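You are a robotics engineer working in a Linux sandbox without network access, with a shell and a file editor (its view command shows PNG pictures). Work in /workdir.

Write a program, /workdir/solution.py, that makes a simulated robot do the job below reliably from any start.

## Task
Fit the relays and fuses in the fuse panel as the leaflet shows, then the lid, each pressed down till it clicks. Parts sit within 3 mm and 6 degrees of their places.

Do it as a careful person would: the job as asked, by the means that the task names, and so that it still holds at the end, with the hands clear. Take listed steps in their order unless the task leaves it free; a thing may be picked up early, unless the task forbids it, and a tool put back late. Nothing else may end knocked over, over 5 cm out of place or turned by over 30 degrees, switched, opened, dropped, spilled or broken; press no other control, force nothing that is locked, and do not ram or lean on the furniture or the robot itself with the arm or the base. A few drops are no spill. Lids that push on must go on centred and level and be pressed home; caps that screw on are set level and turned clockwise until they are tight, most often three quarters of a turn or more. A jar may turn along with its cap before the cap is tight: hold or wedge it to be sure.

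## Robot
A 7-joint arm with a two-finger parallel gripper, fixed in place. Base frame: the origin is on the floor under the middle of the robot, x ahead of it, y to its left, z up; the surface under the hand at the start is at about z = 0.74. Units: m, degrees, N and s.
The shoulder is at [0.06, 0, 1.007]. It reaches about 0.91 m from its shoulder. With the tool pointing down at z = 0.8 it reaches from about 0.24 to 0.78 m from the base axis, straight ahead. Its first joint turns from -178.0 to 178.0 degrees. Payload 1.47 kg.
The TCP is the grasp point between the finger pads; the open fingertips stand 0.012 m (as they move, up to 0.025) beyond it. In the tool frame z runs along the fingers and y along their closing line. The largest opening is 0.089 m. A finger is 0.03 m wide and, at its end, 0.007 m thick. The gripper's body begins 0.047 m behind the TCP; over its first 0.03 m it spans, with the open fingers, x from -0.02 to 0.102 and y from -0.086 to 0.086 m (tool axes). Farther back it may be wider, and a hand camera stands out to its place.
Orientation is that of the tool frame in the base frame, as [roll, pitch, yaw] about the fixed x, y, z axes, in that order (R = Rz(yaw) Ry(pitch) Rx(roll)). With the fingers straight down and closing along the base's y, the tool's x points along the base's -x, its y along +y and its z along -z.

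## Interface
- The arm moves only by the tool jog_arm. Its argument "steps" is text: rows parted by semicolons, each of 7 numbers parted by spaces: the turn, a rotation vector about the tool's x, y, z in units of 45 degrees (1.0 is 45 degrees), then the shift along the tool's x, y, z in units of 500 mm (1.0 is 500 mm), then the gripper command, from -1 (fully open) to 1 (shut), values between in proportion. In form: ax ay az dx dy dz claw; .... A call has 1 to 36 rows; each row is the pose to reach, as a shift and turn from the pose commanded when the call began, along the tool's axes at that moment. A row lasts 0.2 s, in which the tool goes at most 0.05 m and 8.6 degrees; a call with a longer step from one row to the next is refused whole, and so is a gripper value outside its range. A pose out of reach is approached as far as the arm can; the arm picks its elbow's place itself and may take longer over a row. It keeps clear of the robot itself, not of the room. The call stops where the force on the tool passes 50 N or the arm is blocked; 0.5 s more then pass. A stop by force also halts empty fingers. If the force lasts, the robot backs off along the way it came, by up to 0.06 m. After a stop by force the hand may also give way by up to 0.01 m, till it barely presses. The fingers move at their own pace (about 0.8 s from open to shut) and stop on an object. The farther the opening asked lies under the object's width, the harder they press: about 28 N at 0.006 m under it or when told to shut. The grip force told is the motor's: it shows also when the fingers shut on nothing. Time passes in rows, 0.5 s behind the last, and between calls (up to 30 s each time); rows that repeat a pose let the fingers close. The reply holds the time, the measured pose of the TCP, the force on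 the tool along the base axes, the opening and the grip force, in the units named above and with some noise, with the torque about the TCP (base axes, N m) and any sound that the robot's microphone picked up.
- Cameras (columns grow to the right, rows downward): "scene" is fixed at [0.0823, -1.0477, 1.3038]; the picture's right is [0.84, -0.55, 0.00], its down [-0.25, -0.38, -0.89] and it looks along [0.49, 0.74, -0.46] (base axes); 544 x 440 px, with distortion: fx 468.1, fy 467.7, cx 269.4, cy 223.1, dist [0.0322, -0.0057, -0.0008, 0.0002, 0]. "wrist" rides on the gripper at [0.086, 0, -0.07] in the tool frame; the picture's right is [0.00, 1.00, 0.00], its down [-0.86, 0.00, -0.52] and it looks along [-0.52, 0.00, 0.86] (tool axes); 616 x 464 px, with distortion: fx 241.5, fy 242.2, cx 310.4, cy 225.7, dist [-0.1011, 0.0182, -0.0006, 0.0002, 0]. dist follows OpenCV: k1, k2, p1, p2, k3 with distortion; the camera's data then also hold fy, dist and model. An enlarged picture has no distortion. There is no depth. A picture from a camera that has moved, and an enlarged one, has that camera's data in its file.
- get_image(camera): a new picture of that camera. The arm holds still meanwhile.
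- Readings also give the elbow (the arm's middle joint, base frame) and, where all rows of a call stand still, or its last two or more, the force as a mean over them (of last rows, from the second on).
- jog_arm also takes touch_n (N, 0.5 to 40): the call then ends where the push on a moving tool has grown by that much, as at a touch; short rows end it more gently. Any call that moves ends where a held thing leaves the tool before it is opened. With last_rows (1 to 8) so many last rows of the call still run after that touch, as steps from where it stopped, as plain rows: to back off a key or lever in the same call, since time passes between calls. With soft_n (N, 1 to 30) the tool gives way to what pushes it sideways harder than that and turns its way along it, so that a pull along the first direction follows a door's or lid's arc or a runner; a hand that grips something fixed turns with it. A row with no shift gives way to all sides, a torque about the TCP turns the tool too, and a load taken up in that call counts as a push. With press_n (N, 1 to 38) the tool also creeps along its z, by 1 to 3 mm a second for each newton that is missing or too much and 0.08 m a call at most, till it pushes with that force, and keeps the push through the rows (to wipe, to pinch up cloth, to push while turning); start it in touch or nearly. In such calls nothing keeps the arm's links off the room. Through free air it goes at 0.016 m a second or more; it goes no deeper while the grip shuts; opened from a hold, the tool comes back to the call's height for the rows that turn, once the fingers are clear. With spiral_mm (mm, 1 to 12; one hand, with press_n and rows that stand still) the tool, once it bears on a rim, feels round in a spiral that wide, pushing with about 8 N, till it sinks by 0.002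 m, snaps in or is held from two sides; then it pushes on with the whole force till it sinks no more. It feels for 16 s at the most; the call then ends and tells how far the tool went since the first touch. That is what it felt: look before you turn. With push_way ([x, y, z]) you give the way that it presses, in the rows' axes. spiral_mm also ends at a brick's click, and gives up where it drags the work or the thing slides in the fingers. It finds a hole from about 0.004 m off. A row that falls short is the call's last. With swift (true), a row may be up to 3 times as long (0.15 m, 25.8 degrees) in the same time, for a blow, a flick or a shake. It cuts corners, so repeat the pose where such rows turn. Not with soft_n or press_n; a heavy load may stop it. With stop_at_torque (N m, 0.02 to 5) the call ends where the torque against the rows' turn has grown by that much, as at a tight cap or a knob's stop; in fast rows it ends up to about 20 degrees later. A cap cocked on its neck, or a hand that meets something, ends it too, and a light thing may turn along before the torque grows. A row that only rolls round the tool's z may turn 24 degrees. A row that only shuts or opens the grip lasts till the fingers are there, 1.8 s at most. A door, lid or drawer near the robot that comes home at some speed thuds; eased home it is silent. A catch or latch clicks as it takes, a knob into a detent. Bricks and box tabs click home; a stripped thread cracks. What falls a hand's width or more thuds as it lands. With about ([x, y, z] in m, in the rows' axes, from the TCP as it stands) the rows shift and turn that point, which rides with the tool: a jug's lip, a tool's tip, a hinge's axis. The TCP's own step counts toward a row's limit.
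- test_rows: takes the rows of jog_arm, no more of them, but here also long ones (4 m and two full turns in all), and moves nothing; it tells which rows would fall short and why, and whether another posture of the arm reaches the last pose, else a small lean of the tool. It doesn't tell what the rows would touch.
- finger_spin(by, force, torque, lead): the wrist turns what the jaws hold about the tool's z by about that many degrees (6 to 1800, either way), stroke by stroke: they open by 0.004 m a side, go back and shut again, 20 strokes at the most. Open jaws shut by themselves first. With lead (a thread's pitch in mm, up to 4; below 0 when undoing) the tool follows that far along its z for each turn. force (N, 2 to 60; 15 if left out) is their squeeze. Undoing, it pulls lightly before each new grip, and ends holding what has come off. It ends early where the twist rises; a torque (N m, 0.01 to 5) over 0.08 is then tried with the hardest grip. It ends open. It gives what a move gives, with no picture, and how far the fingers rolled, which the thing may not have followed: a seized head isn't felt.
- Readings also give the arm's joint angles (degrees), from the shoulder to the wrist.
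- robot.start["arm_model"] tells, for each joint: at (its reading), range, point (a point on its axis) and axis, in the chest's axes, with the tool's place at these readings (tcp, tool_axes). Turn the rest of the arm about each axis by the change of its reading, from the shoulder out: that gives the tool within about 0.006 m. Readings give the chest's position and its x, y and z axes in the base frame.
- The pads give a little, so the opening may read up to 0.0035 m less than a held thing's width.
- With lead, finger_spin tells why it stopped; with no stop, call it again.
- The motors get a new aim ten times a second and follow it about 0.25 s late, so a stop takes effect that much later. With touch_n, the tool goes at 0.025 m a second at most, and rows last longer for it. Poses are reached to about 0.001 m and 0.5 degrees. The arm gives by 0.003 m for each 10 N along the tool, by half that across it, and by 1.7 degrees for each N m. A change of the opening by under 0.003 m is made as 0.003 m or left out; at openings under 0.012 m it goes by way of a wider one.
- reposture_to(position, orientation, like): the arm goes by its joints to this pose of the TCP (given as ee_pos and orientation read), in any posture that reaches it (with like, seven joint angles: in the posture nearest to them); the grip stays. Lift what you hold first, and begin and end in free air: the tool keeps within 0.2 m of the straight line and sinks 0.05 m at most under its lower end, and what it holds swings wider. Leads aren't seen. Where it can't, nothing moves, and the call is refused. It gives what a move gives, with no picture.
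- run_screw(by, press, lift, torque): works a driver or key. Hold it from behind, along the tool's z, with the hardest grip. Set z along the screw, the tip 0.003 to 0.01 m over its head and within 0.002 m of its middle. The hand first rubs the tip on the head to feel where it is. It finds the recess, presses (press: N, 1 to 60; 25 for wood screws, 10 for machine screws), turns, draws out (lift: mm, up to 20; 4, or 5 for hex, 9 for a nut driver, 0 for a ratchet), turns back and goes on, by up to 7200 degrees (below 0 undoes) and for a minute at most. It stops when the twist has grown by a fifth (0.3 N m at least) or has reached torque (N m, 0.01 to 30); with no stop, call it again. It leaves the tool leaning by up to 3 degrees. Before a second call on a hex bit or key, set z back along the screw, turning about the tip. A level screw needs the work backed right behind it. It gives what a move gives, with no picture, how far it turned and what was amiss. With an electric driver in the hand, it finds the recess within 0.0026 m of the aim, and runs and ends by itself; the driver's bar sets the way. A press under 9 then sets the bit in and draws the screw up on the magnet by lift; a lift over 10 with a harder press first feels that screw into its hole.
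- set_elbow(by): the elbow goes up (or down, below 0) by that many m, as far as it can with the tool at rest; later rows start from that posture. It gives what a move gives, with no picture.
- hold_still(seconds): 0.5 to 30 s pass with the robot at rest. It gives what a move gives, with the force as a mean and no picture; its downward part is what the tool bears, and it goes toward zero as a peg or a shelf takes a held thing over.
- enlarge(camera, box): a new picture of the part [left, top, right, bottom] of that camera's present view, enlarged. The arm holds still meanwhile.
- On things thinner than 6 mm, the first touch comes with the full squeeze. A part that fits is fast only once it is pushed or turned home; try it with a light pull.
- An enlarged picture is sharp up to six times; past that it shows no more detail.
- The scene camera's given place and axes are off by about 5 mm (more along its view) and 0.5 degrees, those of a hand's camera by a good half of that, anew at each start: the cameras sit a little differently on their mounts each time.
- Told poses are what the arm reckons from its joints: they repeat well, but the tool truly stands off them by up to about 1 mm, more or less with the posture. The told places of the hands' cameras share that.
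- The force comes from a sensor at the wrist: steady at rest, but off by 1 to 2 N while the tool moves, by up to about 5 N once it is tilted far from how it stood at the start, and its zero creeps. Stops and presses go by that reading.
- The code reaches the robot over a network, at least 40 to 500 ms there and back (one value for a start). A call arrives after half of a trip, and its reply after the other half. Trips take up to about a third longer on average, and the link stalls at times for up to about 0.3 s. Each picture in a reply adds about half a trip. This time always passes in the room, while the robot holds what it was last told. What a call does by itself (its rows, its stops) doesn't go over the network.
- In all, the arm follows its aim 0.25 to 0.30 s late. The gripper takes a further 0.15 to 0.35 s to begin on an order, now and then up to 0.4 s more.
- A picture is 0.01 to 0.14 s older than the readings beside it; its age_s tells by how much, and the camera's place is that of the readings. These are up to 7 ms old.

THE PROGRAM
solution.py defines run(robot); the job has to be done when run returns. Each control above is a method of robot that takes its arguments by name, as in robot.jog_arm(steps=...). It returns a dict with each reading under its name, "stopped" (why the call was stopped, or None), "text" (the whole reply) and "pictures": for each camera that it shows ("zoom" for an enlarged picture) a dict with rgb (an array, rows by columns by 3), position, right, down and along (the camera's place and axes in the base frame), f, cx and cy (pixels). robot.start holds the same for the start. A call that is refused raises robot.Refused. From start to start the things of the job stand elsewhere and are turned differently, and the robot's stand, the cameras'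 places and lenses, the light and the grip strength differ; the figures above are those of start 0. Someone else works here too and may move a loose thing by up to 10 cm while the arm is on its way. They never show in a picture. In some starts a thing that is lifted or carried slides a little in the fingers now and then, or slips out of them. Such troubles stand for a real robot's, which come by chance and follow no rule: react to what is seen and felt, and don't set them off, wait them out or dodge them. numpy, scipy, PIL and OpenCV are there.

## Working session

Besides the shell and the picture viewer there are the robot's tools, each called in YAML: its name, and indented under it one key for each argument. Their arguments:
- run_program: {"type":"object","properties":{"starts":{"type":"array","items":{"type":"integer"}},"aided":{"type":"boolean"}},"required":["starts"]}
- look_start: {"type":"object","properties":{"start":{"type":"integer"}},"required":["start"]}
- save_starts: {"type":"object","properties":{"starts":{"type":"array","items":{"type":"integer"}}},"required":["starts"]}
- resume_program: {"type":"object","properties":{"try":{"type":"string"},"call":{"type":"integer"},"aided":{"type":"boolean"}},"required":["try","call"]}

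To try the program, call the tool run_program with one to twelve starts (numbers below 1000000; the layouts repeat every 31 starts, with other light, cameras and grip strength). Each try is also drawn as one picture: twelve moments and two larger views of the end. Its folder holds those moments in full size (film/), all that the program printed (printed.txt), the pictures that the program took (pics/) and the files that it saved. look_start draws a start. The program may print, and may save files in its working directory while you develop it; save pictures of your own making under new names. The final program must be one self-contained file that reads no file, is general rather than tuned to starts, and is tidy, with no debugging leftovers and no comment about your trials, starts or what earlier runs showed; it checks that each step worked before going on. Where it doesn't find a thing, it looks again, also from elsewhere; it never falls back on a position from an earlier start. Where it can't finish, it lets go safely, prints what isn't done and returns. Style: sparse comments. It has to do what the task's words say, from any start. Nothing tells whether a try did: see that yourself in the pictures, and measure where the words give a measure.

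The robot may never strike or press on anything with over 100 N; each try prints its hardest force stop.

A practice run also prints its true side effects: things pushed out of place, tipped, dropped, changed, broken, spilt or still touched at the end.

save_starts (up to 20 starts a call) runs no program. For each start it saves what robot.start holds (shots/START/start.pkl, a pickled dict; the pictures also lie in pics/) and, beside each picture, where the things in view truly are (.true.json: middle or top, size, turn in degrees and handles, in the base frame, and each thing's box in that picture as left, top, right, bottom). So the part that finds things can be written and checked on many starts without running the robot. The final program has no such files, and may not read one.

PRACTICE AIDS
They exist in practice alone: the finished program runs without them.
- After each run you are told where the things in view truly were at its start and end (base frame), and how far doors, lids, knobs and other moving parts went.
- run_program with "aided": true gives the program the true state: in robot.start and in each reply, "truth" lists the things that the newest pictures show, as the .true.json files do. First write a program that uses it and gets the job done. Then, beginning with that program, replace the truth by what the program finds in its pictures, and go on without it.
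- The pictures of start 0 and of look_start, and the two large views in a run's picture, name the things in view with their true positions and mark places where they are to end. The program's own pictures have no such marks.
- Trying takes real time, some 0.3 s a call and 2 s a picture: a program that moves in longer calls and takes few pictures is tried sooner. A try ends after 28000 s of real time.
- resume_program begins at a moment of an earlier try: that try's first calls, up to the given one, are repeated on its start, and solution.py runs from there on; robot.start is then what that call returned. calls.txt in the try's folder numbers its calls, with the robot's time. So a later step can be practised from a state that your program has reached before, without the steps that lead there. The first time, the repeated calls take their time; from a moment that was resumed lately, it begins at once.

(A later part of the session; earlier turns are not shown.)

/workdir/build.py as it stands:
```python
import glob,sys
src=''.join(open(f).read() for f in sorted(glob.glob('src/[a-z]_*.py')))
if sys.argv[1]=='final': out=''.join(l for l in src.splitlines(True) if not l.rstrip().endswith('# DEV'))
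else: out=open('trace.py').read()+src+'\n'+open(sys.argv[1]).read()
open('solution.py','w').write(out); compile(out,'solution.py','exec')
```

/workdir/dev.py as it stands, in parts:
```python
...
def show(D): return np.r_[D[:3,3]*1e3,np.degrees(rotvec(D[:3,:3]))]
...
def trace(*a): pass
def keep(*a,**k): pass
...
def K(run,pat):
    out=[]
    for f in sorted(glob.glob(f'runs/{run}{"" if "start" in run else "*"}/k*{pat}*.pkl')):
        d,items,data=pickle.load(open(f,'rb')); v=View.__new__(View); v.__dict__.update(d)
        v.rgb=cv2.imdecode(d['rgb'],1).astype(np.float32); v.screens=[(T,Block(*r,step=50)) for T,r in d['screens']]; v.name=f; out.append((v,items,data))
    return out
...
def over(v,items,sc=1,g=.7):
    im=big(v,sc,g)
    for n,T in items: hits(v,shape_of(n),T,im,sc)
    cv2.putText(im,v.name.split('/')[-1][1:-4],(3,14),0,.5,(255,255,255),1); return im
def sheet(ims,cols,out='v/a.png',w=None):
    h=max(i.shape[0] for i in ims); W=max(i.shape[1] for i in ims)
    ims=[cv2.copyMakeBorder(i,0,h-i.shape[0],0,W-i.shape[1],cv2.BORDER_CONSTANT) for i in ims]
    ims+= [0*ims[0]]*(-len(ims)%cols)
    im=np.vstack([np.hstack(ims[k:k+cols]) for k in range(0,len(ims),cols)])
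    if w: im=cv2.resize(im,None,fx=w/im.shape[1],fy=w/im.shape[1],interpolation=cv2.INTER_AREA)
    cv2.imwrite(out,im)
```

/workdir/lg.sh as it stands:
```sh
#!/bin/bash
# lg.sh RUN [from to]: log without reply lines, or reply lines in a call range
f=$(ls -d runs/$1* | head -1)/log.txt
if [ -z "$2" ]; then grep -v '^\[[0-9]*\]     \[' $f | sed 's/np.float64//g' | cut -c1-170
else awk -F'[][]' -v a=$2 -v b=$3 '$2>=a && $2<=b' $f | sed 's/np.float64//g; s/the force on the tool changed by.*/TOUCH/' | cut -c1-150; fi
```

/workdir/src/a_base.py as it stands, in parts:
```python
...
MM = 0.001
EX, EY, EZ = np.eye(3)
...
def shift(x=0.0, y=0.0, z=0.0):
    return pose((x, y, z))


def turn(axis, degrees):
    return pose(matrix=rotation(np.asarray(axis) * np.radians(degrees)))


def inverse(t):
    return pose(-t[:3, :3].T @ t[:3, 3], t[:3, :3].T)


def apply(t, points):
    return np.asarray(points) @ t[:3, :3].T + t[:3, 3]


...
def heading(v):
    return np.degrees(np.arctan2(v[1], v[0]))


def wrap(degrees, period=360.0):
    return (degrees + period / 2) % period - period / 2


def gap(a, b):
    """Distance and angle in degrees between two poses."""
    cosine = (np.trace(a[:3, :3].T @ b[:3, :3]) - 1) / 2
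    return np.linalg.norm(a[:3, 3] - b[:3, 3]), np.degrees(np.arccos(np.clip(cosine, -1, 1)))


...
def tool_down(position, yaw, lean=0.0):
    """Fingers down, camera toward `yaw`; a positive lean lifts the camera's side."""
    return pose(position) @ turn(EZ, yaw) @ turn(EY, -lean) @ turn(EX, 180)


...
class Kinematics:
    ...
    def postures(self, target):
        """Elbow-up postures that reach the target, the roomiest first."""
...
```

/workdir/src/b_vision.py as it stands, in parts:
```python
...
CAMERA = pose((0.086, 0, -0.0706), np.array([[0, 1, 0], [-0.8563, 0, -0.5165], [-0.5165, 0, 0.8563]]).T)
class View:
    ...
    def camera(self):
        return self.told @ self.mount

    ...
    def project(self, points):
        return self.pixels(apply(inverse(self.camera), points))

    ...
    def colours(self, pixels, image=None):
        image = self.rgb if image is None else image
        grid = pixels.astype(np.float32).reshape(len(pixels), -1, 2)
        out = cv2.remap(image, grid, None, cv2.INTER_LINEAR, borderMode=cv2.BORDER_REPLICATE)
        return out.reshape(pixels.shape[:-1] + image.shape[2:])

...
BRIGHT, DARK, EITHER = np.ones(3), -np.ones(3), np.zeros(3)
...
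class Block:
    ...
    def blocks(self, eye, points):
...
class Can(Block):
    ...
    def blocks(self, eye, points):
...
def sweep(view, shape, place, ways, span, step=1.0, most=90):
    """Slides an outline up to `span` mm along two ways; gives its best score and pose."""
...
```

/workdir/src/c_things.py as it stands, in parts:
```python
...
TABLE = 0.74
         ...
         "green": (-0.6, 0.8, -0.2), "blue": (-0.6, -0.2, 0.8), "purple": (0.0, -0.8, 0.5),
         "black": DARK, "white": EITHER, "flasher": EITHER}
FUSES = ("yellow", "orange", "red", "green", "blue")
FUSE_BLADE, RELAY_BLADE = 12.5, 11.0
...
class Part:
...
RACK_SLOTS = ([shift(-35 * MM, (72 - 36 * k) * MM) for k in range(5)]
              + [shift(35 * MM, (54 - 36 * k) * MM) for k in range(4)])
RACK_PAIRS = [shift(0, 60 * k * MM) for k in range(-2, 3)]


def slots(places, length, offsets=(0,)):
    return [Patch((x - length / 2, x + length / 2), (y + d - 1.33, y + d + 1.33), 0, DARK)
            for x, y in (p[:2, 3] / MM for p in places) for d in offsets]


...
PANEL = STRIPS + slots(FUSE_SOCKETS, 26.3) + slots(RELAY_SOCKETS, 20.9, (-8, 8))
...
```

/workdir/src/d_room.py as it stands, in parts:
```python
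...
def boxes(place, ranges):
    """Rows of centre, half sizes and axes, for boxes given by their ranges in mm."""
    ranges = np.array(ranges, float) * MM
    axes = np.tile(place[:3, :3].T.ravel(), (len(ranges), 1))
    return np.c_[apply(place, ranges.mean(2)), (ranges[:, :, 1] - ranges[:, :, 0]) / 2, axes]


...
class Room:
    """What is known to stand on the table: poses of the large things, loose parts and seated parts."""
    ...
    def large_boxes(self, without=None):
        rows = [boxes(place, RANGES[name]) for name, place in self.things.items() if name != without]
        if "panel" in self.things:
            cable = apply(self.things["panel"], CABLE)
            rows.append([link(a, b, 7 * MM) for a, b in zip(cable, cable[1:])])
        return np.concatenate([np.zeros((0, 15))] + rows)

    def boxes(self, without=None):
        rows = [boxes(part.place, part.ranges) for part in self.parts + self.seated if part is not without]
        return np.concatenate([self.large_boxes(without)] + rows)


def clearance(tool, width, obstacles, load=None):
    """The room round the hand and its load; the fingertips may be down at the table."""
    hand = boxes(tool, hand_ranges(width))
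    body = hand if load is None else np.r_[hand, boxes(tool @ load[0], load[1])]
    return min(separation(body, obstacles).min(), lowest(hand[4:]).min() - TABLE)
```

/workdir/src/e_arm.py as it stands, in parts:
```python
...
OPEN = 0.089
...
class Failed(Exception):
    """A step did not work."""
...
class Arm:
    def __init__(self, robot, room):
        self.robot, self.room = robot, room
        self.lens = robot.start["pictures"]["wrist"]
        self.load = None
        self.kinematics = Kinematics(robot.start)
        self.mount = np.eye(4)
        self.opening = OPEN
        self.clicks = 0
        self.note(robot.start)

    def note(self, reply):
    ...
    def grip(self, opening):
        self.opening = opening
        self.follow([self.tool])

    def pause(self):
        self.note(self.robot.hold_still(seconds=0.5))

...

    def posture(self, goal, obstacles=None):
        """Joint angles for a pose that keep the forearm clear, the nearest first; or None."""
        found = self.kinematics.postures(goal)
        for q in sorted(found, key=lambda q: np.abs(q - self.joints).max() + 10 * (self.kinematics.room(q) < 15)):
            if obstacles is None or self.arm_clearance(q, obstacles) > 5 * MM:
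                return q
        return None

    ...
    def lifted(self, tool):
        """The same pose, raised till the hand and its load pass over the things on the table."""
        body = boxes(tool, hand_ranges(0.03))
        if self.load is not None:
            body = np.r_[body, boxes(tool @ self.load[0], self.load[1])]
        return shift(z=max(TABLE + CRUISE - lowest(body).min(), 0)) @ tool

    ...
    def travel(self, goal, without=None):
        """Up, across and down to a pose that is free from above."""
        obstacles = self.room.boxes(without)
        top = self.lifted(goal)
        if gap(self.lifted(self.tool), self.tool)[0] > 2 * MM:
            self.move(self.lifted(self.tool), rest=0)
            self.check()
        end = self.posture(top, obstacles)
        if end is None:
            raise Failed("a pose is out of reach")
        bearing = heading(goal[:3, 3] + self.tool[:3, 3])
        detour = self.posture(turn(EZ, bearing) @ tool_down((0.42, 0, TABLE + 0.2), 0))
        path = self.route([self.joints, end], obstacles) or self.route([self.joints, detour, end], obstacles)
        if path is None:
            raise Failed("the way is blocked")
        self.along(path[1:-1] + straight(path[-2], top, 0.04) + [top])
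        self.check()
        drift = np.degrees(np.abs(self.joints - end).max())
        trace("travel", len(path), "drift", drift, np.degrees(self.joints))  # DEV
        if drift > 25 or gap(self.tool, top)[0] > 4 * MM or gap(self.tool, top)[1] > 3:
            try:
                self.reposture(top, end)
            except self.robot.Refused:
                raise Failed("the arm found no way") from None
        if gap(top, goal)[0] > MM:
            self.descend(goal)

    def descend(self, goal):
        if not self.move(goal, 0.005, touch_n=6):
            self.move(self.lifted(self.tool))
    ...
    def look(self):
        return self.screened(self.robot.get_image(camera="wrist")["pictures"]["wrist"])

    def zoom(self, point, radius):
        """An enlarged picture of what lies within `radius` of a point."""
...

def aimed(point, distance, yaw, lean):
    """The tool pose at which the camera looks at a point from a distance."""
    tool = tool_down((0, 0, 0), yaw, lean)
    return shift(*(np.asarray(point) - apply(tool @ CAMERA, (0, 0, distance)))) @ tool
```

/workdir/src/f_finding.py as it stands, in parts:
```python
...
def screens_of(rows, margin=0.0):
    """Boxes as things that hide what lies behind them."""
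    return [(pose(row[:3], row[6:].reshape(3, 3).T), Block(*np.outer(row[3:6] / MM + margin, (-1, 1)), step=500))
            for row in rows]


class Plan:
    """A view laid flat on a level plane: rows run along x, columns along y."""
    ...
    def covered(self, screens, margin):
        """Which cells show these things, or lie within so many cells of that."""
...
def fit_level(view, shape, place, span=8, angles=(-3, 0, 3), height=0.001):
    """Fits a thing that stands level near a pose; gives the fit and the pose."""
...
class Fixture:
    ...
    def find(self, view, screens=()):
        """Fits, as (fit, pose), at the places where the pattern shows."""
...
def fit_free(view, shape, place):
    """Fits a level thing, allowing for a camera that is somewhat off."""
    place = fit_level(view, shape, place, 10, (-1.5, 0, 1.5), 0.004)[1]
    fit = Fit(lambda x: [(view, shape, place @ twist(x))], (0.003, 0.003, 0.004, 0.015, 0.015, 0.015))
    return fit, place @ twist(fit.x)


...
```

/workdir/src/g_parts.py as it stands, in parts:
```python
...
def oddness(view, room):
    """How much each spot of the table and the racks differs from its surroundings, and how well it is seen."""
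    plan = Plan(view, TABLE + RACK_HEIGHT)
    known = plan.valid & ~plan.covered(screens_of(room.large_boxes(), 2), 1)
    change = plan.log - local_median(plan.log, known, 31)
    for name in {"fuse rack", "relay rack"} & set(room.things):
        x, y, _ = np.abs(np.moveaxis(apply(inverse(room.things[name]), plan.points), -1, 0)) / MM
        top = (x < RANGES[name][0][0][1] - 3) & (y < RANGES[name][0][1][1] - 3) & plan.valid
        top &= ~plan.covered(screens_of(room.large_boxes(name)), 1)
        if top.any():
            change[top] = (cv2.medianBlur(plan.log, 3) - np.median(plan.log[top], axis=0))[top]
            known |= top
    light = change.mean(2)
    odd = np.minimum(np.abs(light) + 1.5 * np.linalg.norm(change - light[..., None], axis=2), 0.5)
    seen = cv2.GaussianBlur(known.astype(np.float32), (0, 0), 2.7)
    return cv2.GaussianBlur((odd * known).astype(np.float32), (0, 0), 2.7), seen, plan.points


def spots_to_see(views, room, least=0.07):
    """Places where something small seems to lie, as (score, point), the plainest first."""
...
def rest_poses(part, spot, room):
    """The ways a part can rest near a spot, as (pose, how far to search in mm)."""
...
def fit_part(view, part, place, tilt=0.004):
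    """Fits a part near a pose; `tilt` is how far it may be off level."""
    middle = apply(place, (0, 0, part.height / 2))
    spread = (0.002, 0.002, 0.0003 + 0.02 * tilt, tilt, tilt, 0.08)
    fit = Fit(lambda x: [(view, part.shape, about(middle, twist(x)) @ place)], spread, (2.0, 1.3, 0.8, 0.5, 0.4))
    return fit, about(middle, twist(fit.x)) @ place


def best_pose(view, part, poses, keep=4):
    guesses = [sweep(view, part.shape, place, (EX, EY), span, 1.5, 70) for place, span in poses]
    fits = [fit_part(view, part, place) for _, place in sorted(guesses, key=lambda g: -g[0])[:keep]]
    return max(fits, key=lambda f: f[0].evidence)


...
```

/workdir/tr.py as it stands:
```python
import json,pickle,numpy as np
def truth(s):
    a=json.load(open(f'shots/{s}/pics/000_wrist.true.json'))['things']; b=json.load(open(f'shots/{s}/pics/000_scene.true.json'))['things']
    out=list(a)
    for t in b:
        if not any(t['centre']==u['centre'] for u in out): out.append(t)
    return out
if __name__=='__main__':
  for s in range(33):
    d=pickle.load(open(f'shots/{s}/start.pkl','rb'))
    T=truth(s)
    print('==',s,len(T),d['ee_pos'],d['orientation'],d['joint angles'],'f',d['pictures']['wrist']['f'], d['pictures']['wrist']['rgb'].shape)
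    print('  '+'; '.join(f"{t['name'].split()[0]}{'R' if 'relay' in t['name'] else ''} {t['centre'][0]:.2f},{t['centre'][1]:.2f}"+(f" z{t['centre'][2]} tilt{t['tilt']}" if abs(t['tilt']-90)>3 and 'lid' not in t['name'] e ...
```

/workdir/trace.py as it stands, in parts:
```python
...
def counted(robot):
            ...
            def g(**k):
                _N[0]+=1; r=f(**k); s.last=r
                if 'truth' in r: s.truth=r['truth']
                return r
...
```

```bash
cd /workdir && python3 - <<'E'
s=open('src/c_things.py').read()
s=s.replace('''"black": DARK, "white": EITHER, "flasher": EITHER}
FUSES = ("yellow", "orange", "red", "green", "blue")''','''"black": DARK, "white": EITHER, "flasher": EITHER, "fuse": EITHER, "relay": EITHER}
HUES = {"red": 0, "orange": 23, "yellow": 49, "green": 135, "blue": 222, "purple": 265}
FUSES = ("yellow", "orange", "red", "green", "blue", "fuse")''')
s=s.replace('''def slots(places''','''# The leaflet's steps: the kind of part and its socket, counted from the left.
STEPS = [("black", 0), ("black", 2), ("flasher", 4), ("purple", 3), ("white", 1), ("yellow", 1), ("yellow", 4),
         ("yellow", 7), ("green", 3), ("green", 6), ("orange", 2), ("orange", 8), ("red", 5), ("blue", 0)]


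def slots(places''').replace('range(-2, 3)]\n\n\n# The leaf','range(-2, 3)]\n\n# The leaf')
open('src/c_things.py','w').write(s)

s=open('src/g_parts.py').read()
i=s.index('def best_pose')
s=s[:i]+'''def likely_poses(view, part, poses):
    """Fits at the best of these poses, as (fit, pose); those with a short search are always tried."""
    guesses = [(*sweep(view, part.shape, place, (EX, EY), span, 1.5, 70), span) for place, span in poses]
    guesses.sort(key=lambda g: -g[0])
    return [fit_part(view, part, place) for rank, (_, place, span) in enumerate(guesses) if rank < 4 or span < 10]


def body_colours(view, part, low, high):
    """The colours on those faces of a part that the camera sees, between two heights in mm."""
    a, b = 0.7 * part.half
    eye = apply(inverse(part.place), view.camera[:3, 3])
    ticks = np.linspace(-1, 1, 7)
    u, z = (v.ravel() for v in np.meshgrid(ticks, np.linspace(low, high, 7) * MM))
    if abs(eye[0]) / part.half[0] > abs(eye[1]) / part.half[1]:
        points = np.c_[0 * u + np.sign(eye[0]) * part.half[0], b * u, z]
    else:
        points = np.c_[a * u, 0 * u + np.sign(eye[1]) * part.half[1], z]
    return view.colours(view.project(apply(part.place, points))) + 2


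def kind_of(view, part, grey):
    """The kind that a fitted shape has by its colours, and whether they suit that shape."""
    body, base = body_colours(view, part, 9, 19), body_colours(view, part, 1.5, 4.5)
    tint = np.median(body, axis=0) / grey
    hue = np.degrees(np.arctan2(3 ** 0.5 * (tint[1] - tint[2]), 2 * tint[0] - tint[1] - tint[2]))
    colour = min(HUES, key=lambda name: abs(wrap(hue - HUES[name])))
    saturation = np.ptp(tint) / tint.max()
    ring = view.colours(view.project([part.middle + apply(turn(EZ, a), 0.036 * EX) for a in range(0, 360, 6)]))
    light = np.median(body.mean(1)) / np.sqrt(np.median(ring.mean(1)) * grey.mean())
    shine = np.percentile(body.mean(1), 80) / np.median(base.mean(1))
    view.features = hue % 360, saturation, light, shine  # DEV
    if part.fuse:
        return (colour, saturation > 0.2) if colour in FUSES else ("blue", False)
    if part.kind == "flasher":
        return "flasher", saturation < 0.35 and shine > 1.35
    if saturation > 0.3:
        return "purple", colour == "purple"
    return "white" if light > 1.0 else "black", shine < 1.5


def identify(view, spot, room, grey, expected=None):
    """The part that lies near a spot and its fit, or None."""
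    found = []
    for family in ("fuse", "relay", "flasher"):
        blank = Part(family, None)
        poses = rest_poses(blank, spot, room)
        if expected is not None and expected.fuse == blank.fuse:
            poses.append((expected.place, 6))
        for fit, blank.place in likely_poses(view, blank, poses):
            kind, suits = kind_of(view, blank, grey)
            part = Part(kind, blank.place)
            fit, part.place = fit_part(view, part, part.place)
            on_edge = abs(part.place[2, 0]) > 0.7
            fit.features = view.features  # DEV
            found.append((fit.evidence - 30 * (not suits) - 6 * on_edge, fit, part))
    found.sort(key=lambda f: -f[0])
    view.found = [(round(s), p.kind, round(f.support, 2), round(p.place[2, 2]), np.round(f.features, 2)) for s, f, p in found]  # DEV
    score, fit, part = found[0]
    return (part, fit) if score > 15 and fit.support > 0.6 else None
'''
open('src/g_parts.py','w').write(s)
E
cat > src/h_eyes.py <<'E'


# ----------------------------------------------------------------- looking

OUTLOOKS = [[(0.6, 0), (0.6, -25), (0.6, -50), (0.6, 22), (0.6, 44)],
            [(0.5, 55), (0.5, 33), (0.5, 11), (0.5, -12), (0.5, -37), (0.5, -62)],
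            [(0.7, -45), (0.7, -30), (0.66, -10), (0.66, 10), (0.7, 32)]]


class Eyes:
    """Finds the things of the job with the wrist camera."""

    def __init__(self, arm, room):
        self.arm, self.room = arm, room
        self.grey = np.ones(3)
        self.rounds = 0

    def overviews(self):
        """Pictures of the whole table, each time from other places."""
        arm, views = self.arm, []
        arm.open()
        for radius, bearing in OUTLOOKS[self.rounds % len(OUTLOOKS)]:
            try:
                arm.travel(aimed(apply(turn(EZ, bearing), (radius, 0, TABLE)), 0.42, bearing, 33))
            except Failed:
                continue
            views.append(arm.look())
            keep("over", views[-1])  # DEV
        self.rounds += 1
        return views

    def go_over(self, point, distance=0.22, without=None, turned=0):
        """Brings the camera to where it has a free, slightly slanting view of a point."""
        arm = self.arm
        arm.open()
        obstacles = self.room.boxes()
        screens = screens_of(self.room.large_boxes(without))
        rim = point + np.array([(x, y, 0) for x in (-0.018, 0.018) for y in (-0.018, 0.018)])
        options = []
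        for lean, swing in itertools.product((4, 14, 24, 38, 50, -8, -18), range(-120, 121, 30)):
            tool = aimed(point, distance, heading(point) + swing, lean, 10)
            hidden = sum(solid.blocks(*(apply(inverse(place), p) for p in ((tool @ CAMERA)[:3, 3], rim))).sum()
                         for place, solid in screens)
            options.append((abs(lean - 4) + 0.15 * abs(swing - turned) + 15 * hidden, arm.lifted(tool)))
        for _, tool in sorted(options, key=lambda option: option[0]):
            if clearance(tool, OPEN, obstacles) > 0.01 and arm.posture(tool, obstacles, 10) is not None:
                return arm.travel(tool)
        raise Failed("there is no place to look from")

    def close_up(self, point, radius, distance=0.22, without=None, turned=0):
        self.go_over(point, distance, without, turned)
        view = self.arm.zoom(point, radius)
        view.screens += screens_of(self.room.large_boxes(without), -1)
        return view

    def confirm(self, name, place, turned=0):
        """Looks closely at a large thing; tells whether it is there."""
        fixture = FIXTURES[name]
        middle = np.r_[place[:2, 3], fixture.height]
        view = self.close_up(middle, 0.15, 0.27, name, turned)
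        fit, place = fit_level(view, fixture.shape, place, height=0.0003)
        trace("confirm", name, fit.support, fit.evidence, show(place))  # DEV
        keep("confirm", view, (name.upper().replace(" ", "_"), place))  # DEV
        if fit.support > 0.6 and fit.evidence > 30:
            self.room.things[name] = place
            return True
        return False

    def candidates(self, name, views):
        """Where a large thing may stand, the likeliest place first."""
        screens = screens_of(self.room.large_boxes(name), 4)
        fits = sorted((f for view in views for f in FIXTURES[name].find(view, screens)), key=lambda f: -f[0].evidence)
        places = []
        for fit, place in fits:
            if fit.support > 0.45 and all(np.dot(gap(place, other), (200, 0.1)) > 2 for other in places):
                places.append(place)
        return places[:4]

    def calibrate(self, place):
        """Finds the camera's mount from several views of the panel; tells whether the panel is there."""
        arm, sightings = self.arm, []
        for yaw, lean, distance in ((0, 33, 0.42), (90, 30, 0.24), (0, 10, 0.2), (-90, 0, 0.2), (-150, 0, 0.22)):
            try:
                arm.travel(aimed(place[:3, 3], distance, yaw, lean))
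            except Failed:
                continue
            view = arm.zoom(place[:3, 3], 0.12)
            fit, seen = fit_free(view, PANEL, place)
            trace("cal", fit.support, fit.seen)  # DEV
            keep("cal", view, ("PANEL", seen))  # DEV
            if fit.support > 0.7:
                sightings.append((view, seen))
            elif not sightings:
                break
        if len(sightings) >= 3:
            arm.mount, self.room.things["panel"] = calibrate(sightings)
            trace("mount", show(arm.mount), "panel", show(self.room.things["panel"]))  # DEV
        return len(sightings) >= 3

    def find_things(self, names):
        """Finds large things; gives the last overviews."""
        things = self.room.things
        for name in names:
            things.pop(name, None)
        for _ in OUTLOOKS:
            views = self.overviews()
            for name in [name for name in names if name not in things]:
                for view in views:
                    view.mount = self.arm.mount
                for place in self.candidates(name, views):
                    if name == "leaflet":
                        things[name] = place
                    if name in things or (self.calibrate(place) if name == "panel" else self.confirm(name, place)):
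                        break
                if "panel" in names and name == "panel" and name not in things:
                    break
            if all(name in things for name in names):
                return views
        raise Failed("not found: " + ", ".join(name for name in names if name not in things))

    def balance(self, views):
        """Takes the table's colour for grey."""
        plans = [Plan(view, TABLE) for view in views]
        screens = screens_of(self.room.large_boxes())
        cells = [plan.log[plan.valid & ~plan.covered(screens, 3) & (np.abs(plan.points[..., 1]) < 0.5)] for plan in plans]
        self.grey = np.exp(np.median(np.concatenate(cells), axis=0)) - 6

    def examine(self, spot, expected=None, turned=0):
        """The part at a spot, from a close look; or None."""
        view = self.close_up(spot, 0.05, turned=turned)
        view.screens += [(part.place, part.shape[0]) for part in self.room.seated]
        found = identify(view, spot, self.room, self.grey, expected)
        trace("examine", spot * 1e3, found and show(found[0].place), [f[:4] for f in view.found[:3]], view.found[0][4])  # DEV
        keep("examine", view, *([(found[0].kind, found[0].place)] if found else []), spot=spot, grey=self.grey, things=dict(self.room.things))  # DEV
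        return found and found[0]

    def missing(self):
        """The kinds of parts whose places are not known."""
        kinds = [kind for kind, _ in STEPS]
        for part in self.room.parts + self.room.seated:
            if part.kind in kinds:
                kinds.remove(part.kind)
        return kinds

    def find_parts(self, views):
        """Looks closely at each spot that stands out in these overviews, till no part is missing."""
        room = self.room
        spots = [spot for _, spot in spots_to_see(views, room)]

        def near(part, spot, distance):
            return np.linalg.norm(part.middle[:2] - spot[:2]) < distance

        room.parts = [part for part in room.parts if any(near(part, spot, 0.022) for spot in spots)]
        for spot in spots[:32]:
            if not self.missing():
                break
            if any(near(part, spot, 0.022) for part in room.parts):
                continue
            try:
                part = self.examine(spot)
            except Failed:
                continue
            if part and not any(near(other, part.middle, 0.012) for other in room.parts):
                room.parts.append(part)

    def survey(self):
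        views = self.find_things(("leaflet", "panel", "fuse rack", "relay rack", "lid"))
        self.balance(views)
        self.find_parts(views)
E
git mv 2>/dev/null; mv src/h_hands.py src/j_hands.py
python3 - <<'E'
s=open('src/e_arm.py').read()
s=s.replace('''    def pause(self):''','''    def open(self):
        if self.opening < OPEN:
            self.grip(OPEN)

    def pause(self):''')
s=s.replace('''    def posture(self, goal, obstacles=None):
        """Joint angles for a pose that keep the forearm clear, the nearest first; or None."""
        found = self.kinematics.postures(goal)
''','''    def posture(self, goal, obstacles=None, spare=0):
        """The nearest joint angles for a pose that keep the forearm clear and `spare` degrees of room; or None."""
        if any(distance < 0.01 and angle < 5 for distance, angle in (gap(goal, other) for other in self.unreached)):
            return None
        found = [q for q in self.kinematics.postures(goal) if self.kinematics.room(q) > spare]
''')
s=s.replace("        self.clicks = 0\n","        self.clicks = 0\n        self.unreached = []\n")
s=s.replace('''            except self.robot.Refused:
                raise Failed("the arm found no way") from None
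''','''            except self.robot.Refused:
                trace("reposture refused", show(inverse(top) @ self.tool))  # DEV
                pass
        if gap(self.tool, top)[0] > 4 * MM or gap(self.tool, top)[1] > 3:
            self.unreached.append(top)
            raise Failed("the arm found no way")
''')
s=s.replace('''def aimed(point, distance, yaw, lean):
    """The tool pose at which the camera looks at a point from a distance."""
    tool = tool_down((0, 0, 0), yaw, lean)
    return shift(*(np.asarray(point) - apply(tool @ CAMERA, (0, 0, distance)))) @ tool''','''def aimed(point, distance, yaw, lean, above=0):
    """The tool pose at which the camera sees a point from a distance, so many degrees above its axis."""
    tool = tool_down((0, 0, 0), yaw, lean)
    return shift(*(np.asarray(point) - apply(tool @ CAMERA @ turn(EX, above), (0, 0, distance)))) @ tool''')
open('src/e_arm.py','w').write(s)
E
cat > ex8.py <<'E'
def run(robot):
    robot=counted(robot); room=Room(); a=Arm(robot,room); e=Eyes(a,room)
    e.survey()
    L=room.things['leaflet']; p=apply(L,(.04,-.1,0)); a.travel(aimed(p,.3,0,50)); keep('leaf',a.zoom(p,.07))
    pickle.dump((room.things,[(p.kind,p.place) for p in room.parts],a.mount,e.grey),open('room.pkl','wb')); print('missing',e.missing())
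E
python3 build.py ex8.py
```

```text
(no output)
```

run_program:
  starts: [0,21,23]
  aided: true

```text
start 0: the program ran to its end; ended at 240 s after 82 calls; force stops 0; side effects: none; picture: runs/015_start0/film.png
truly, at the start (base frame, m): blue sixty amp fuse middle [0.715, -0.103, 0.744], turned -80.0 degrees; yellow twenty amp fuse middle [0.501, -0.2, 0.744], turned -100.0 degrees; orange forty amp fuse middle [0.739, 0.018, 0.744], turned -123.0 degrees; green thirty amp fuse middle [0.7, 0.084, 0.744], turned -114.0 degrees; yellow twenty amp fuse middle [0.469, 0.1, 0.744], turned 17.0 degrees; red fifty amp fuse middle [0.734, 0.307, 0.744], turned 115.0 degrees; green thirty amp fuse middle [0.391, 0.213, 0.744], turned -75.0 degrees; yellow twenty amp fuse middle [0.422, -0.079, 0.744], turned -36.0 degrees; orange forty amp fuse middle [0.73, -0.039, 0.744], turned -11.0 degrees; black relay middle [0.441, -0.176, 0.754], turned -94.0 degrees; white relay middle [0.424, -0.305, 0.754], turned -81.0 degrees; black relay middle [0.412, -0.567, 0.754], turned -133.0 degrees; purple relay middle [0.366, -0.405, 0.754], turned -31.0 degrees; flasher relay middle [0.564, -0.617, 0.754], turned -115.0 degrees; panel lid middle [0.708, -0.523, 0.777], turned -114.0 degrees
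truly, at the end (base frame, m): blue sixty amp fuse middle [0.715, -0.103, 0.744], turned -80.0 degrees; yellow twenty amp fuse middle [0.501, -0.2, 0.744], turned -100.0 degrees; orange forty amp fuse middle [0.739, 0.018, 0.744], turned -123.0 degrees; green thirty amp fuse middle [0.7, 0.084, 0.744], turned -114.0 degrees; yellow twenty amp fuse middle [0.469, 0.1, 0.744], turned 17.0 degrees; red fifty amp fuse middle [0.734, 0.307, 0.744], turned 115.0 degrees; green thirty amp fuse middle [0.391, 0.213, 0.744], turned -75.0 degrees; yellow twenty amp fuse middle [0.422, -0.079, 0.744], turned -36.0 degrees; orange forty amp fuse middle [0.73, -0.039, 0.744], turned -11.0 degrees; black relay middle [0.441, -0.176, 0.754], turned -94.0 degrees; white relay middle [0.424, -0.305, 0.754], turned -81.0 degrees; black relay middle [0.412, -0.567, 0.754], turned -133.0 degrees; purple relay middle [0.366, -0.405, 0.754], turned -31.0 degrees; flasher relay middle [0.564, -0.617, 0.754], turned -115.0 degrees; panel lid middle [0.708, -0.523, 0.777], turned -114.0 degrees; leaflet middle [0.911, -0.076, 0.873], turned -83.0 degrees
missing []

start 21: the program ran to its end; ended at 243 s after 82 calls; force stops 0; side effects: none; picture: runs/015_start21/film.png
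truly, at the start (base frame, m): blue sixty amp fuse middle [0.616, 0.25, 0.746], turned 76.0 degrees; yellow twenty amp fuse middle [0.523, 0.201, 0.744], turned 93.0 degrees; orange forty amp fuse middle [0.742, 0.165, 0.744], turned 92.0 degrees; green thirty amp fuse middle [0.703, 0.292, 0.744], turned 62.0 degrees; yellow twenty amp fuse middle [0.662, 0.552, 0.744], turned -150.0 degrees; red fifty amp fuse middle [0.688, 0.382, 0.744], turned 85.0 degrees; green thirty amp fuse middle [0.566, 0.54, 0.744], turned -165.0 degrees; yellow twenty amp fuse middle [0.411, 0.149, 0.744], turned 99.0 degrees; orange forty amp fuse middle [0.722, 0.208, 0.744], turned -164.0 degrees; black relay middle [0.477, 0.126, 0.754], turned 42.0 degrees; white relay middle [0.718, 0.088, 0.754], turned 65.0 degrees; black relay middle [0.489, -0.027, 0.754], turned 85.0 degrees; purple relay middle [0.428, -0.371, 0.754], turned -94.0 degrees; flasher relay middle [0.421, -0.076, 0.754], turned 160.0 degrees; panel lid middle [0.708, -0.365, 0.777], turned 100.0 degrees
truly, at the end (base frame, m): blue sixty amp fuse middle [0.616, 0.25, 0.746], turned 76.0 degrees; yellow twenty amp fuse middle [0.523, 0.201, 0.744], turned 93.0 degrees; orange forty amp fuse middle [0.742, 0.165, 0.744], turned 92.0 degrees; green thirty amp fuse middle [0.703, 0.292, 0.744], turned 62.0 degrees; yellow twenty amp fuse middle [0.662, 0.552, 0.744], turned -150.0 degrees; red fifty amp fuse middle [0.688, 0.382, 0.744], turned 85.0 degrees; green thirty amp fuse middle [0.566, 0.54, 0.744], turned -165.0 degrees; yellow twenty amp fuse middle [0.411, 0.149, 0.744], turned 99.0 degrees; orange forty amp fuse middle [0.722, 0.208, 0.744], turned -164.0 degrees; black relay middle [0.477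, 0.126, 0.754], turned 42.0 degrees; white relay middle [0.718, 0.088, 0.754], turned 65.0 degrees; black relay middle [0.489, -0.027, 0.754], turned 85.0 degrees; purple relay middle [0.428, -0.371, 0.754], turned -94.0 degrees; flasher relay middle [0.421, -0.076, 0.754], turned 160.0 degrees; panel lid middle [0.708, -0.365, 0.777], turned 100.0 degrees; leaflet middle [0.912, 0.197, 0.873], turned -95.0 degrees
missing []

start 23: the program ran to its end; ended at 394 s after 126 calls; force stops 0; side effects: none; picture: runs/015_start23/film.png
truly, at the start (base frame, m): blue sixty amp fuse middle [0.729, 0.324, 0.744], turned -122.0 degrees; yellow twenty amp fuse middle [0.746, 0.139, 0.744], turned -135.0 degrees; orange forty amp fuse middle [0.508, -0.143, 0.744], turned -72.0 degrees; green thirty amp fuse middle [0.352, 0.221, 0.744], turned -123.0 degrees; yellow twenty amp fuse middle [0.414, 0.305, 0.744], turned -45.0 degrees; red fifty amp fuse middle [0.423, 0.201, 0.744], turned -85.0 degrees; green thirty amp fuse middle [0.633, 0.188, 0.761], turned -180.0 degrees; yellow twenty amp fuse middle [0.473, 0.301, 0.744], turned 166.0 degrees; orange forty amp fuse middle [0.472, 0.139, 0.744], turned -18.0 degrees; black relay middle [0.427, -0.173, 0.754], turned 123.0 degrees; white relay middle [0.454, 0.022, 0.754], turned -68.0 degrees; black relay middle [0.652, -0.543, 0.754], turned 151.0 degrees; purple relay middle [0.553, -0.515, 0.754], turned 57.0 degrees; flasher relay middle [0.368, -0.047, 0.754], turned 125.0 degrees; panel lid middle [0.651, -0.256, 0.777], turned -110.0 degrees
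truly, at the end (base frame, m): blue sixty amp fuse middle [0.729, 0.324, 0.744], turned -122.0 degrees; yellow twenty amp fuse middle [0.746, 0.139, 0.744], turned -135.0 degrees; orange forty amp fuse middle [0.508, -0.143, 0.744], turned -72.0 degrees; green thirty amp fuse middle [0.352, 0.221, 0.744], turned -123.0 degrees; yellow twenty amp fuse middle [0.414, 0.305, 0.744], turned -45.0 degrees; red fifty amp fuse middle [0.423, 0.201, 0.744], turned -85.0 degrees; green thirty amp fuse middle [0.633, 0.188, 0.761], turned -180.0 degrees; yellow twenty amp fuse middle [0.473, 0.301, 0.744], turned 166.0 degrees; orange forty amp fuse middle [0.472, 0.139, 0.744], turned -18.0 degrees; black relay middle [0.427, -0.173, 0.754], turned 123.0 degrees; white relay middle [0.454, 0.022, 0.754], turned -68.0 degrees; black relay middle [0.652, -0.543, 0.754], turned 151.0 degrees; purple relay middle [0.553, -0.515, 0.754], turned 57.0 degrees; flasher relay middle [0.368, -0.047, 0.754], turned 125.0 degrees; panel lid middle [0.651, -0.256, 0.777], turned -110.0 degrees; leaflet middle [0.924, 0.095, 0.873], turned -95.0 degrees
missing ['green']
```

```bash
cd /workdir
./lg.sh 015_start23 | grep -v travel | cut -c1-230 | head -40
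```

```text
[17] cal 0.982 942
[19] cal 0.91 942
[22] cal 0.979 905
[24] cal 0.968 942
[26] cal 0.972 942
[26] calibrate rms 0.112
[26] mount [ 0.35 -4.41 -0.86 -0.31 -0.18  0.07] panel [604.72  -0.37 775.02   0.     0.    -0.27]
[29] confirm fuse rack 0.995 209 [584.59 269.55 756.32   0.     0.    -0.3 ]
[31] confirm relay rack 0.997 199 [ 529.45 -320.52  756.64    0.      0.     -0.28]
[33] confirm lid 0.709 51.8 [ 650.8  -256.76  739.12    0.      0.    159.43]
[35] examine [411. 309. 756.] [ 416.9   300.37  744.72   41.74 -100.91 -100.79] [(75, 'yellow', (1.0), 0), (75, 'yellow', (1.0), 0), (75, 'yellow', (1.0), 0)] [50.54  0.8
[39] examine [ 546. -522.  756.] [ 556.48 -509.21  754.06   87.69  -25.98  -25.79] [(89, 'purple', (0.96), 0), (89, 'purple', (0.96), 0), (89, 'purple', (0.97), 0)] [265.
[42] examine [747. 141. 756.] [742.53 134.73 744.87  41.84 100.92 100.74] [(66, 'yellow', (0.99), 0), (66, 'yellow', (0.99), 0), (66, 'yellow', (0.99), 0)] [48.07  0.7   
[45] examine [ 648. -543.  756.] [ 658.49 -547.89  753.98   53.03  -89.88  -89.78] [(54, 'black', (0.85), 0), (12, 'black', (0.55), 0), (4, 'flasher', (0.44), -1)] [272.0
[49] examine [729. 324. 756.] [726.08 319.11 744.84  31.91 108.83 108.67] [(56, 'blue', (0.9), 0), (56, 'blue', (0.9), 0), (55, 'blue', (0.89), 0)] [224.7    0.57   1.15 
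[51] examine [471. 138. 756.] [476.08 136.93 744.59  59.44 -82.85 -82.79] [(71, 'orange', (0.99), 0), (71, 'orange', (0.99), 0), (71, 'orange', (0.99), 0)] [24.42  0.81  
[53] examine [360. 228. 756.] [349.34 216.58 744.36  32.44 108.39 108.34] [(66, 'green', (0.95), 0), (65, 'green', (0.94), 0), (65, 'green', (0.94), 0)] [133.3    0.58   
[55] examine [ 429. -177.  756.] [ 422.44 -166.77  754.02   87.58   25.78   25.76] [(61, 'black', (0.88), 0), (61, 'black', (0.88), 0), (23, 'black', (0.63), 0)] [291.38 
[57] examine [366. -39. 756.] [ 373.1   -56.11  754.26   33.32 -108.01 -107.73] [(74, 'flasher', (0.83), 0), (74, 'flasher', (0.83), 0), (23, 'flasher', (0.56), 0)] [238.
[59] examine [426. 207. 756.] [ 422.92  195.    744.73    4.82 -125.13 -124.93] [(72, 'red', (0.96), 0), (72, 'red', (0.96), 0), (-1, 'red', (0.39), 0)] [0.21 0.73 0.75 0
[61] examine [636. 186. 756.] None [(1, 'yellow', (0.4), 0), (-7, 'green', (0.34), 0), (-16, 'flasher', (0.34), 0)] [41.62  0.31  1.21  1.53]
[63] examine [ 507. -141.  756.] [ 508.86 -148.34  744.73   18.39 -117.69 -117.67] [(51, 'orange', (0.84), 0), (51, 'orange', (0.84), 0), (51, 'orange', (0.84), 0)] [21.5
[67] examine [219. 669. 756.] None [(-16, 'white', (0.25), -1), (-22, 'white', (0.24), -1), (-32, 'white', (0.2), 0)] [217.68   0.14   1.22   1.06]
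[69] examine [483. 294. 756.] [468.35 301.87 744.89  75.32  59.09  59.  ] [(66, 'yellow', (0.97), 0), (66, 'yellow', (0.97), 0), (-12, 'black', (0.3), -1)] [50.64  0.87  
[71] examine [450.  24. 756.] [ 456.04   14.    754.28   22.05 -115.72 -115.49] [(78, 'white', (0.9), 0), (40, 'white', (0.68), 0), (20, 'white', (0.56), 0)] [223.79   0.
[75] examine [ 222. -831.  756.] None [(-20, 'blue', (0.22), 0), (-24, 'black', (0.24), 0), (-26, 'black', (0.22), 0)] [210.06   0.23   0.82   1.04]
[79] examine [ 738. -129.  756.] None [(-24, 'black', (0.23), 0), (-25, 'black', (0.26), 0), (-30, 'flasher', (0.18), 0)] [234.06   0.04   0.5    1.32]
[81] examine [672. -42. 756.] None [(-17, 'black', (0.24), 0), (-20, 'flasher', (0.25), 0), (-22, 'black', (0.24), 0)] [229.59   0.08   0.46   0.97]
[83] examine [675. -78. 756.] None [(-3, 'black', (0.37), 1), (-4, 'black', (0.35), 1), (-21, 'flasher', (0.23), 0)] [45.18  0.05  0.31  0.81]
[85] examine [ 195. -282.  756.] None [(-8, 'black', (0.38), 0), (-10, 'black', (0.37), 0), (-16, 'black', (0.28), -1)] [321.27   0.03   0.62   1.03]
[87] examine [ 354. -690.  756.] None [(0, 'white', (0.4), 1), (0, 'white', (0.4), 1), (-18, 'white', (0.29), 0)] [38.22  0.06  1.02  1.23]
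[90] examine [ 831. -123.  756.] None [(-5, 'white', (0.27), 0), (-9, 'black', (0.32), 0), (-12, 'black', (0.35), 0)] [40.86  0.12  1.17  1.32]
[93] examine [ 189. -324.  756.] None [(6, 'flasher', (0.47), 1), (-4, 'black', (0.41), 0), (-21, 'white', (0.26), 0)] [271.59   0.03   0.79   1.45]
[95] examine [ 219. -477.  756.] None [(-19, 'white', (0.32), 0), (-20, 'white', (0.26), 0), (-21, 'orange', (0.22), 0)] [32.79  0.15  1.07  1.24]
[99] examine [225. 486. 756.] None [(-10, 'white', (0.27), 1), (-21, 'white', (0.21), -1), (-21, 'white', (0.2), -1)] [216.99   0.08   1.05   1.01]
[101] examine [591. 696. 756.] None [(5, 'black', (0.48), 1), (5, 'black', (0.48), 1), (3, 'black', (0.43), -1)] [214.81   0.06   0.97   1.02]
[106] examine [ 540. -702.  756.] None [(-9, 'white', (0.32), 0), (-14, 'white', (0.33), 0), (-14, 'white', (0.33), 0)] [23.33  0.03  1.12  1.05]
[111] examine [378. 792. 756.] None [(-25, 'white', (0.23), 0), (-29, 'flasher', (0.22), 0), (-29, 'white', (0.21), 0)] [217.39   0.05   1.29   1.  ]
[115] examine [ 426. -789.  756.] None [(-16, 'black', (0.17), 1), (-16, 'black', (0.17), 1), (-16, 'black', (0.17), 1)] [31.24  0.12  0.9   1.03]
[118] examine [543.  33. 756.] None [(6, 'flasher', (0.52), -1), (-1, 'flasher', (0.36), 0), (-3, 'flasher', (0.49), 0)] [241.69   0.06   0.78   2.37]
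```

```bash
cd /workdir && f=runs/015_start21/log.txt; grep -E "examine|drift [0-9]{2}" $f | sed 's/np.float64//g' | cut -c1-250
```

```text
[4] travel 10 drift 21.3 [ -7.  -19.3 -20.1 134.2  -9.7  31.2   3.7]
[6] travel 10 drift 36.8 [-19.1 -17.8 -34.7 130.8 -13.7  31.5   3.9]
[10] travel 28 drift 35.4 [-10.5 -22.1  33.  134.3  20.6  32.3 -12.1]
[13] travel 10 drift 13.5 [ 35.8 -15.9  13.1 131.9   0.8  31.    4.7]
[17] travel 16 drift 15.4 [   4.6   19.8  -10.4  103.3   37.2   66.  -113.7]
[19] travel 16 drift 24.5 [ 34.2  16.2 -24.9 115.7   7.7  39.8   5.2]
[21] travel 17 drift 39 [ 42.5  25.1 -39.  104.9  18.6  56.5  86. ]
[27] travel 33 drift 22.8 [ 19.1  34.   22.7  78.4 -13.8  66.3  10.6]
[35] examine [ 432. -363.  756.] [ 427.58 -379.48  754.24    4.4   125.21  125.05] [(78, 'purple', (0.9), 0), (-3, 'purple', (0.42), 0), (-9, 'purple', (0.34), 0)] [265.6    0.49   0.92   1.02]
[37] travel 43 drift 14 [ 39.   67.8  13.6  29.8 -14.6  69.3   6.7]
[38] examine [663. 546. 756.] [657.53 548.5  745.18  52.49  90.53  90.61] [(58, 'yellow', (0.92), 0), (58, 'yellow', (0.92), 0), (21, 'yellow', (0.59), 0)] [50.92  0.89  1.05  1.  ]
[39] travel 4 drift 15 [ 41.   59.8  14.9  40.4 -13.6  76.7   7.3]
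[40] examine [570. 534. 756.] [560.89 538.06 744.55  61.56  80.22  80.08] [(63, 'green', (0.97), 0), (63, 'green', (0.97), 0), (11, 'green', (0.5), 0)] [135.26   0.55   0.71   0.88]
[41] travel 16 drift 11.2 [ 11.3 -17.   11.2 148.6   4.1  44.3   0.3]
[42] examine [414. 144. 756.] [409.73 153.38 744.99  89.84   7.27   7.13] [(75, 'yellow', (0.99), 0), (75, 'yellow', (0.99), 0), (75, 'yellow', (0.99), 0)] [49.62  0.79  1.17  1.08]
[43] travel 13 drift 10.7 [26.1 54.4 10.7 49.9 -9.1 72.4  5.7]
[44] examine [684. 375. 756.] [687.28 385.78 744.8   89.96  -3.38  -3.39] [(65, 'red', (0.96), 0), (63, 'red', (0.95), 0), (63, 'red', (0.95), 0)] [359.33   0.6    1.02   0.97]
[46] examine [699. 285. 756.] [704.36 295.4  744.57  88.13 -21.61 -21.6 ] [(50, 'green', (0.85), 0), (50, 'green', (0.85), 0), (50, 'green', (0.85), 0)] [134.31   0.47   0.97   1.  ]
[47] travel 4 drift 10.3 [15.  24.  10.3 99.7 -5.6 52.9  5.9]
[48] examine [612. 243. 756.] [617.22 253.74 744.45  88.55 -18.6  -18.6 ] [(44, 'blue', (0.8), 0), (43, 'blue', (0.79), 0), (40, 'blue', (0.77), 0)] [220.73   0.75   0.84   1.09]
[50] examine [423. -75. 756.] [429.99 -79.65 754.14  59.32 -83.19 -82.94] [(62, 'flasher', (0.77), 0), (62, 'flasher', (0.76), 0), (23, 'flasher', (0.58), 0)] [214.21   0.15   1.51   3.86]
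[52] examine [528. 192. 756.] [521.78 205.24 744.83  89.97   2.74   2.74] [(63, 'yellow', (0.94), 0), (63, 'yellow', (0.94), 0), (62, 'yellow', (0.94), 0)] [48.83  0.75  1.08  1.06]
[54] examine [723. 210. 756.] [716.96 206.41 745.    60.81  81.16  81.08] [(69, 'orange', (0.98), 0), (69, 'orange', (0.98), 0), (23, 'orange', (0.59), 0)] [26.19  0.71  1.14  1.  ]
[56] examine [495. -21. 756.] [487.4  -34.89 754.39   4.87 125.09 124.82] [(64, 'black', (0.83), 0), (64, 'black', (0.83), 0), (25, 'black', (0.59), 0)] [235.72   0.05   0.55   1.05]
[58] examine [738. 159. 756.] [741.24 169.46 745.01  90.04   1.63   1.53] [(73, 'orange', (0.98), 0), (73, 'orange', (0.98), 0), (73, 'orange', (0.98), 0)] [23.5   0.77  1.08  0.96]
[60] examine [480. 126. 756.] [482.13 130.69 754.13  84.32 -37.34 -37.3 ] [(69, 'black', (0.87), 0), (25, 'black', (0.63), 0), (10, 'flasher', (0.46), 0)] [235.46   0.06   0.52   1.08]
[62] examine [846. 408. 756.] None [(-5, 'white', (0.42), 0), (-6, 'white', (0.4), 0), (-13, 'white', (0.28), 0)] [237.98   0.02   1.9    1.04]
[64] travel 38 drift 14.9 [ 71.4  52.4  14.6  57.8 -15.   57.6  11. ]
[65] examine [213. 768. 756.] None [(-12, 'black', (0.29), 0), (-17, 'white', (0.3), 0), (-18, 'white', (0.3), 0)] [260.98   0.02   0.99   0.95]
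[68] travel 61 drift 35.8 [-30.  -45.6 -35.9 162.9 -30.   56.1  13.1]
[70] examine [ 189. -261.  756.] None [(-10, 'black', (0.37), 0), (-17, 'flasher', (0.33), 0), (-22, 'black', (0.27), 0)] [290.91   0.01   0.77   1.03]
[72] examine [ 228. -738.  756.] None [(-1, 'white', (0.39), 1), (-1, 'white', (0.39), 1), (-12, 'white', (0.3), 0)] [30.04  0.04  1.2   1.28]
[75] travel 53 drift 38.6 [ 23.5 -48.8  38.7 163.   33.4  59.1 -16.6]
[77] examine [201. 249. 756.] None [(-10, 'flasher', (0.33), -1), (-22, 'black', (0.26), 0), (-29, 'black', (0.24), 0)] [28.56  0.17  0.9   1.74]
[78] travel 22 drift 20.1 [ 21.6  37.3 -20.1  80.6  14.3  60.4  -7.5]
[79] examine [720.  84. 756.] [720.58  95.15 754.62  88.58 -19.44 -19.52] [(91, 'white', (0.99), 0), (90, 'white', (0.98), 0), (30, 'white', (0.62), 0)] [204.77   0.06   1.98   1.01]
[80] travel 10 drift 34.7 [ 33.3  25.3 -26.2 116.    2.   -8.1  12.4]
```

```bash
cd /workdir && cat > t3.py <<'E'
from dev import *
ims=[]
for v,it,d in K('015_start23','0061_examine'):
    rack=d['things']['fuse rack']
    print(apply(inverse(rack),d['spot'])*1e3)
    ims.append(over(v,[('green',rack@RACK_SLOTS[8])]))
for v,it,d in K('015_start21','0048_examine'): ims.append(over(v,it))
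for s in (0,21,23):
  for v,it,d in K(f'015_start{s}','leaf'): ims.append(over(v,[]))
for v,it,d in K('015_start23','0033_confirm'): ims.append(over(v,it))
sheet(ims,3)
E
python3 t3.py; python3 -c "
from tr import *
print([t for t in truth(23) if 'green' in t['name']]); print([t for t in truth(21) if 'blue' in t['name']])
for s in range(31):
    print(s,[(t['name'][:8],t['centre'],t['tilt']) for t in truth(s) if abs(t['tilt']-90)>3 and 'lid' not in t['name'] and 'leaf' not in t['name']],end='; ')"
```

```text
[ 51.85 -83.28  -0.32]
[{'name': 'green thirty amp fuse', 'centre': [0.352, 0.221, 0.744], 'size': [0.009, 0.029, 0.034], 'yaw': -123.0, 'tilt': 90, 'foot_top_z': [0.74, 0.749], 'box': [481, 119, 507, 145]}, {'name': 'green thirty amp fuse', 'centre': [0.633, 0.188, 0.761], 'size': [0.009, 0.029, 0.034], 'yaw': -180.0, 'tilt': 0, 'foot_top_z': [0.744, 0.778], 'box': [429, 263, 446, 273]}]
[{'name': 'blue sixty amp fuse', 'centre': [0.616, 0.25, 0.746], 'size': [0.009, 0.029, 0.034], 'yaw': 76.0, 'tilt': 72, 'foot_top_z': [0.736, 0.756], 'box': [276, 338, 293, 349]}]
0 []; 1 []; 2 []; 3 []; 4 []; 5 []; 6 []; 7 [('flasher ', [0.53, -0.37, 0.766], 0)]; 8 []; 9 []; 10 []; 11 []; 12 []; 13 []; 14 []; 15 []; 16 []; 17 []; 18 []; 19 []; 20 []; 21 [('blue six', [0.616, 0.25, 0.746], 72)]; 22 []; 23 [('green th', [0.633, 0.188, 0.761], 0)]; 24 []; 25 []; 26 []; 27 []; 28 []; 29 []; 30 []; 
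```

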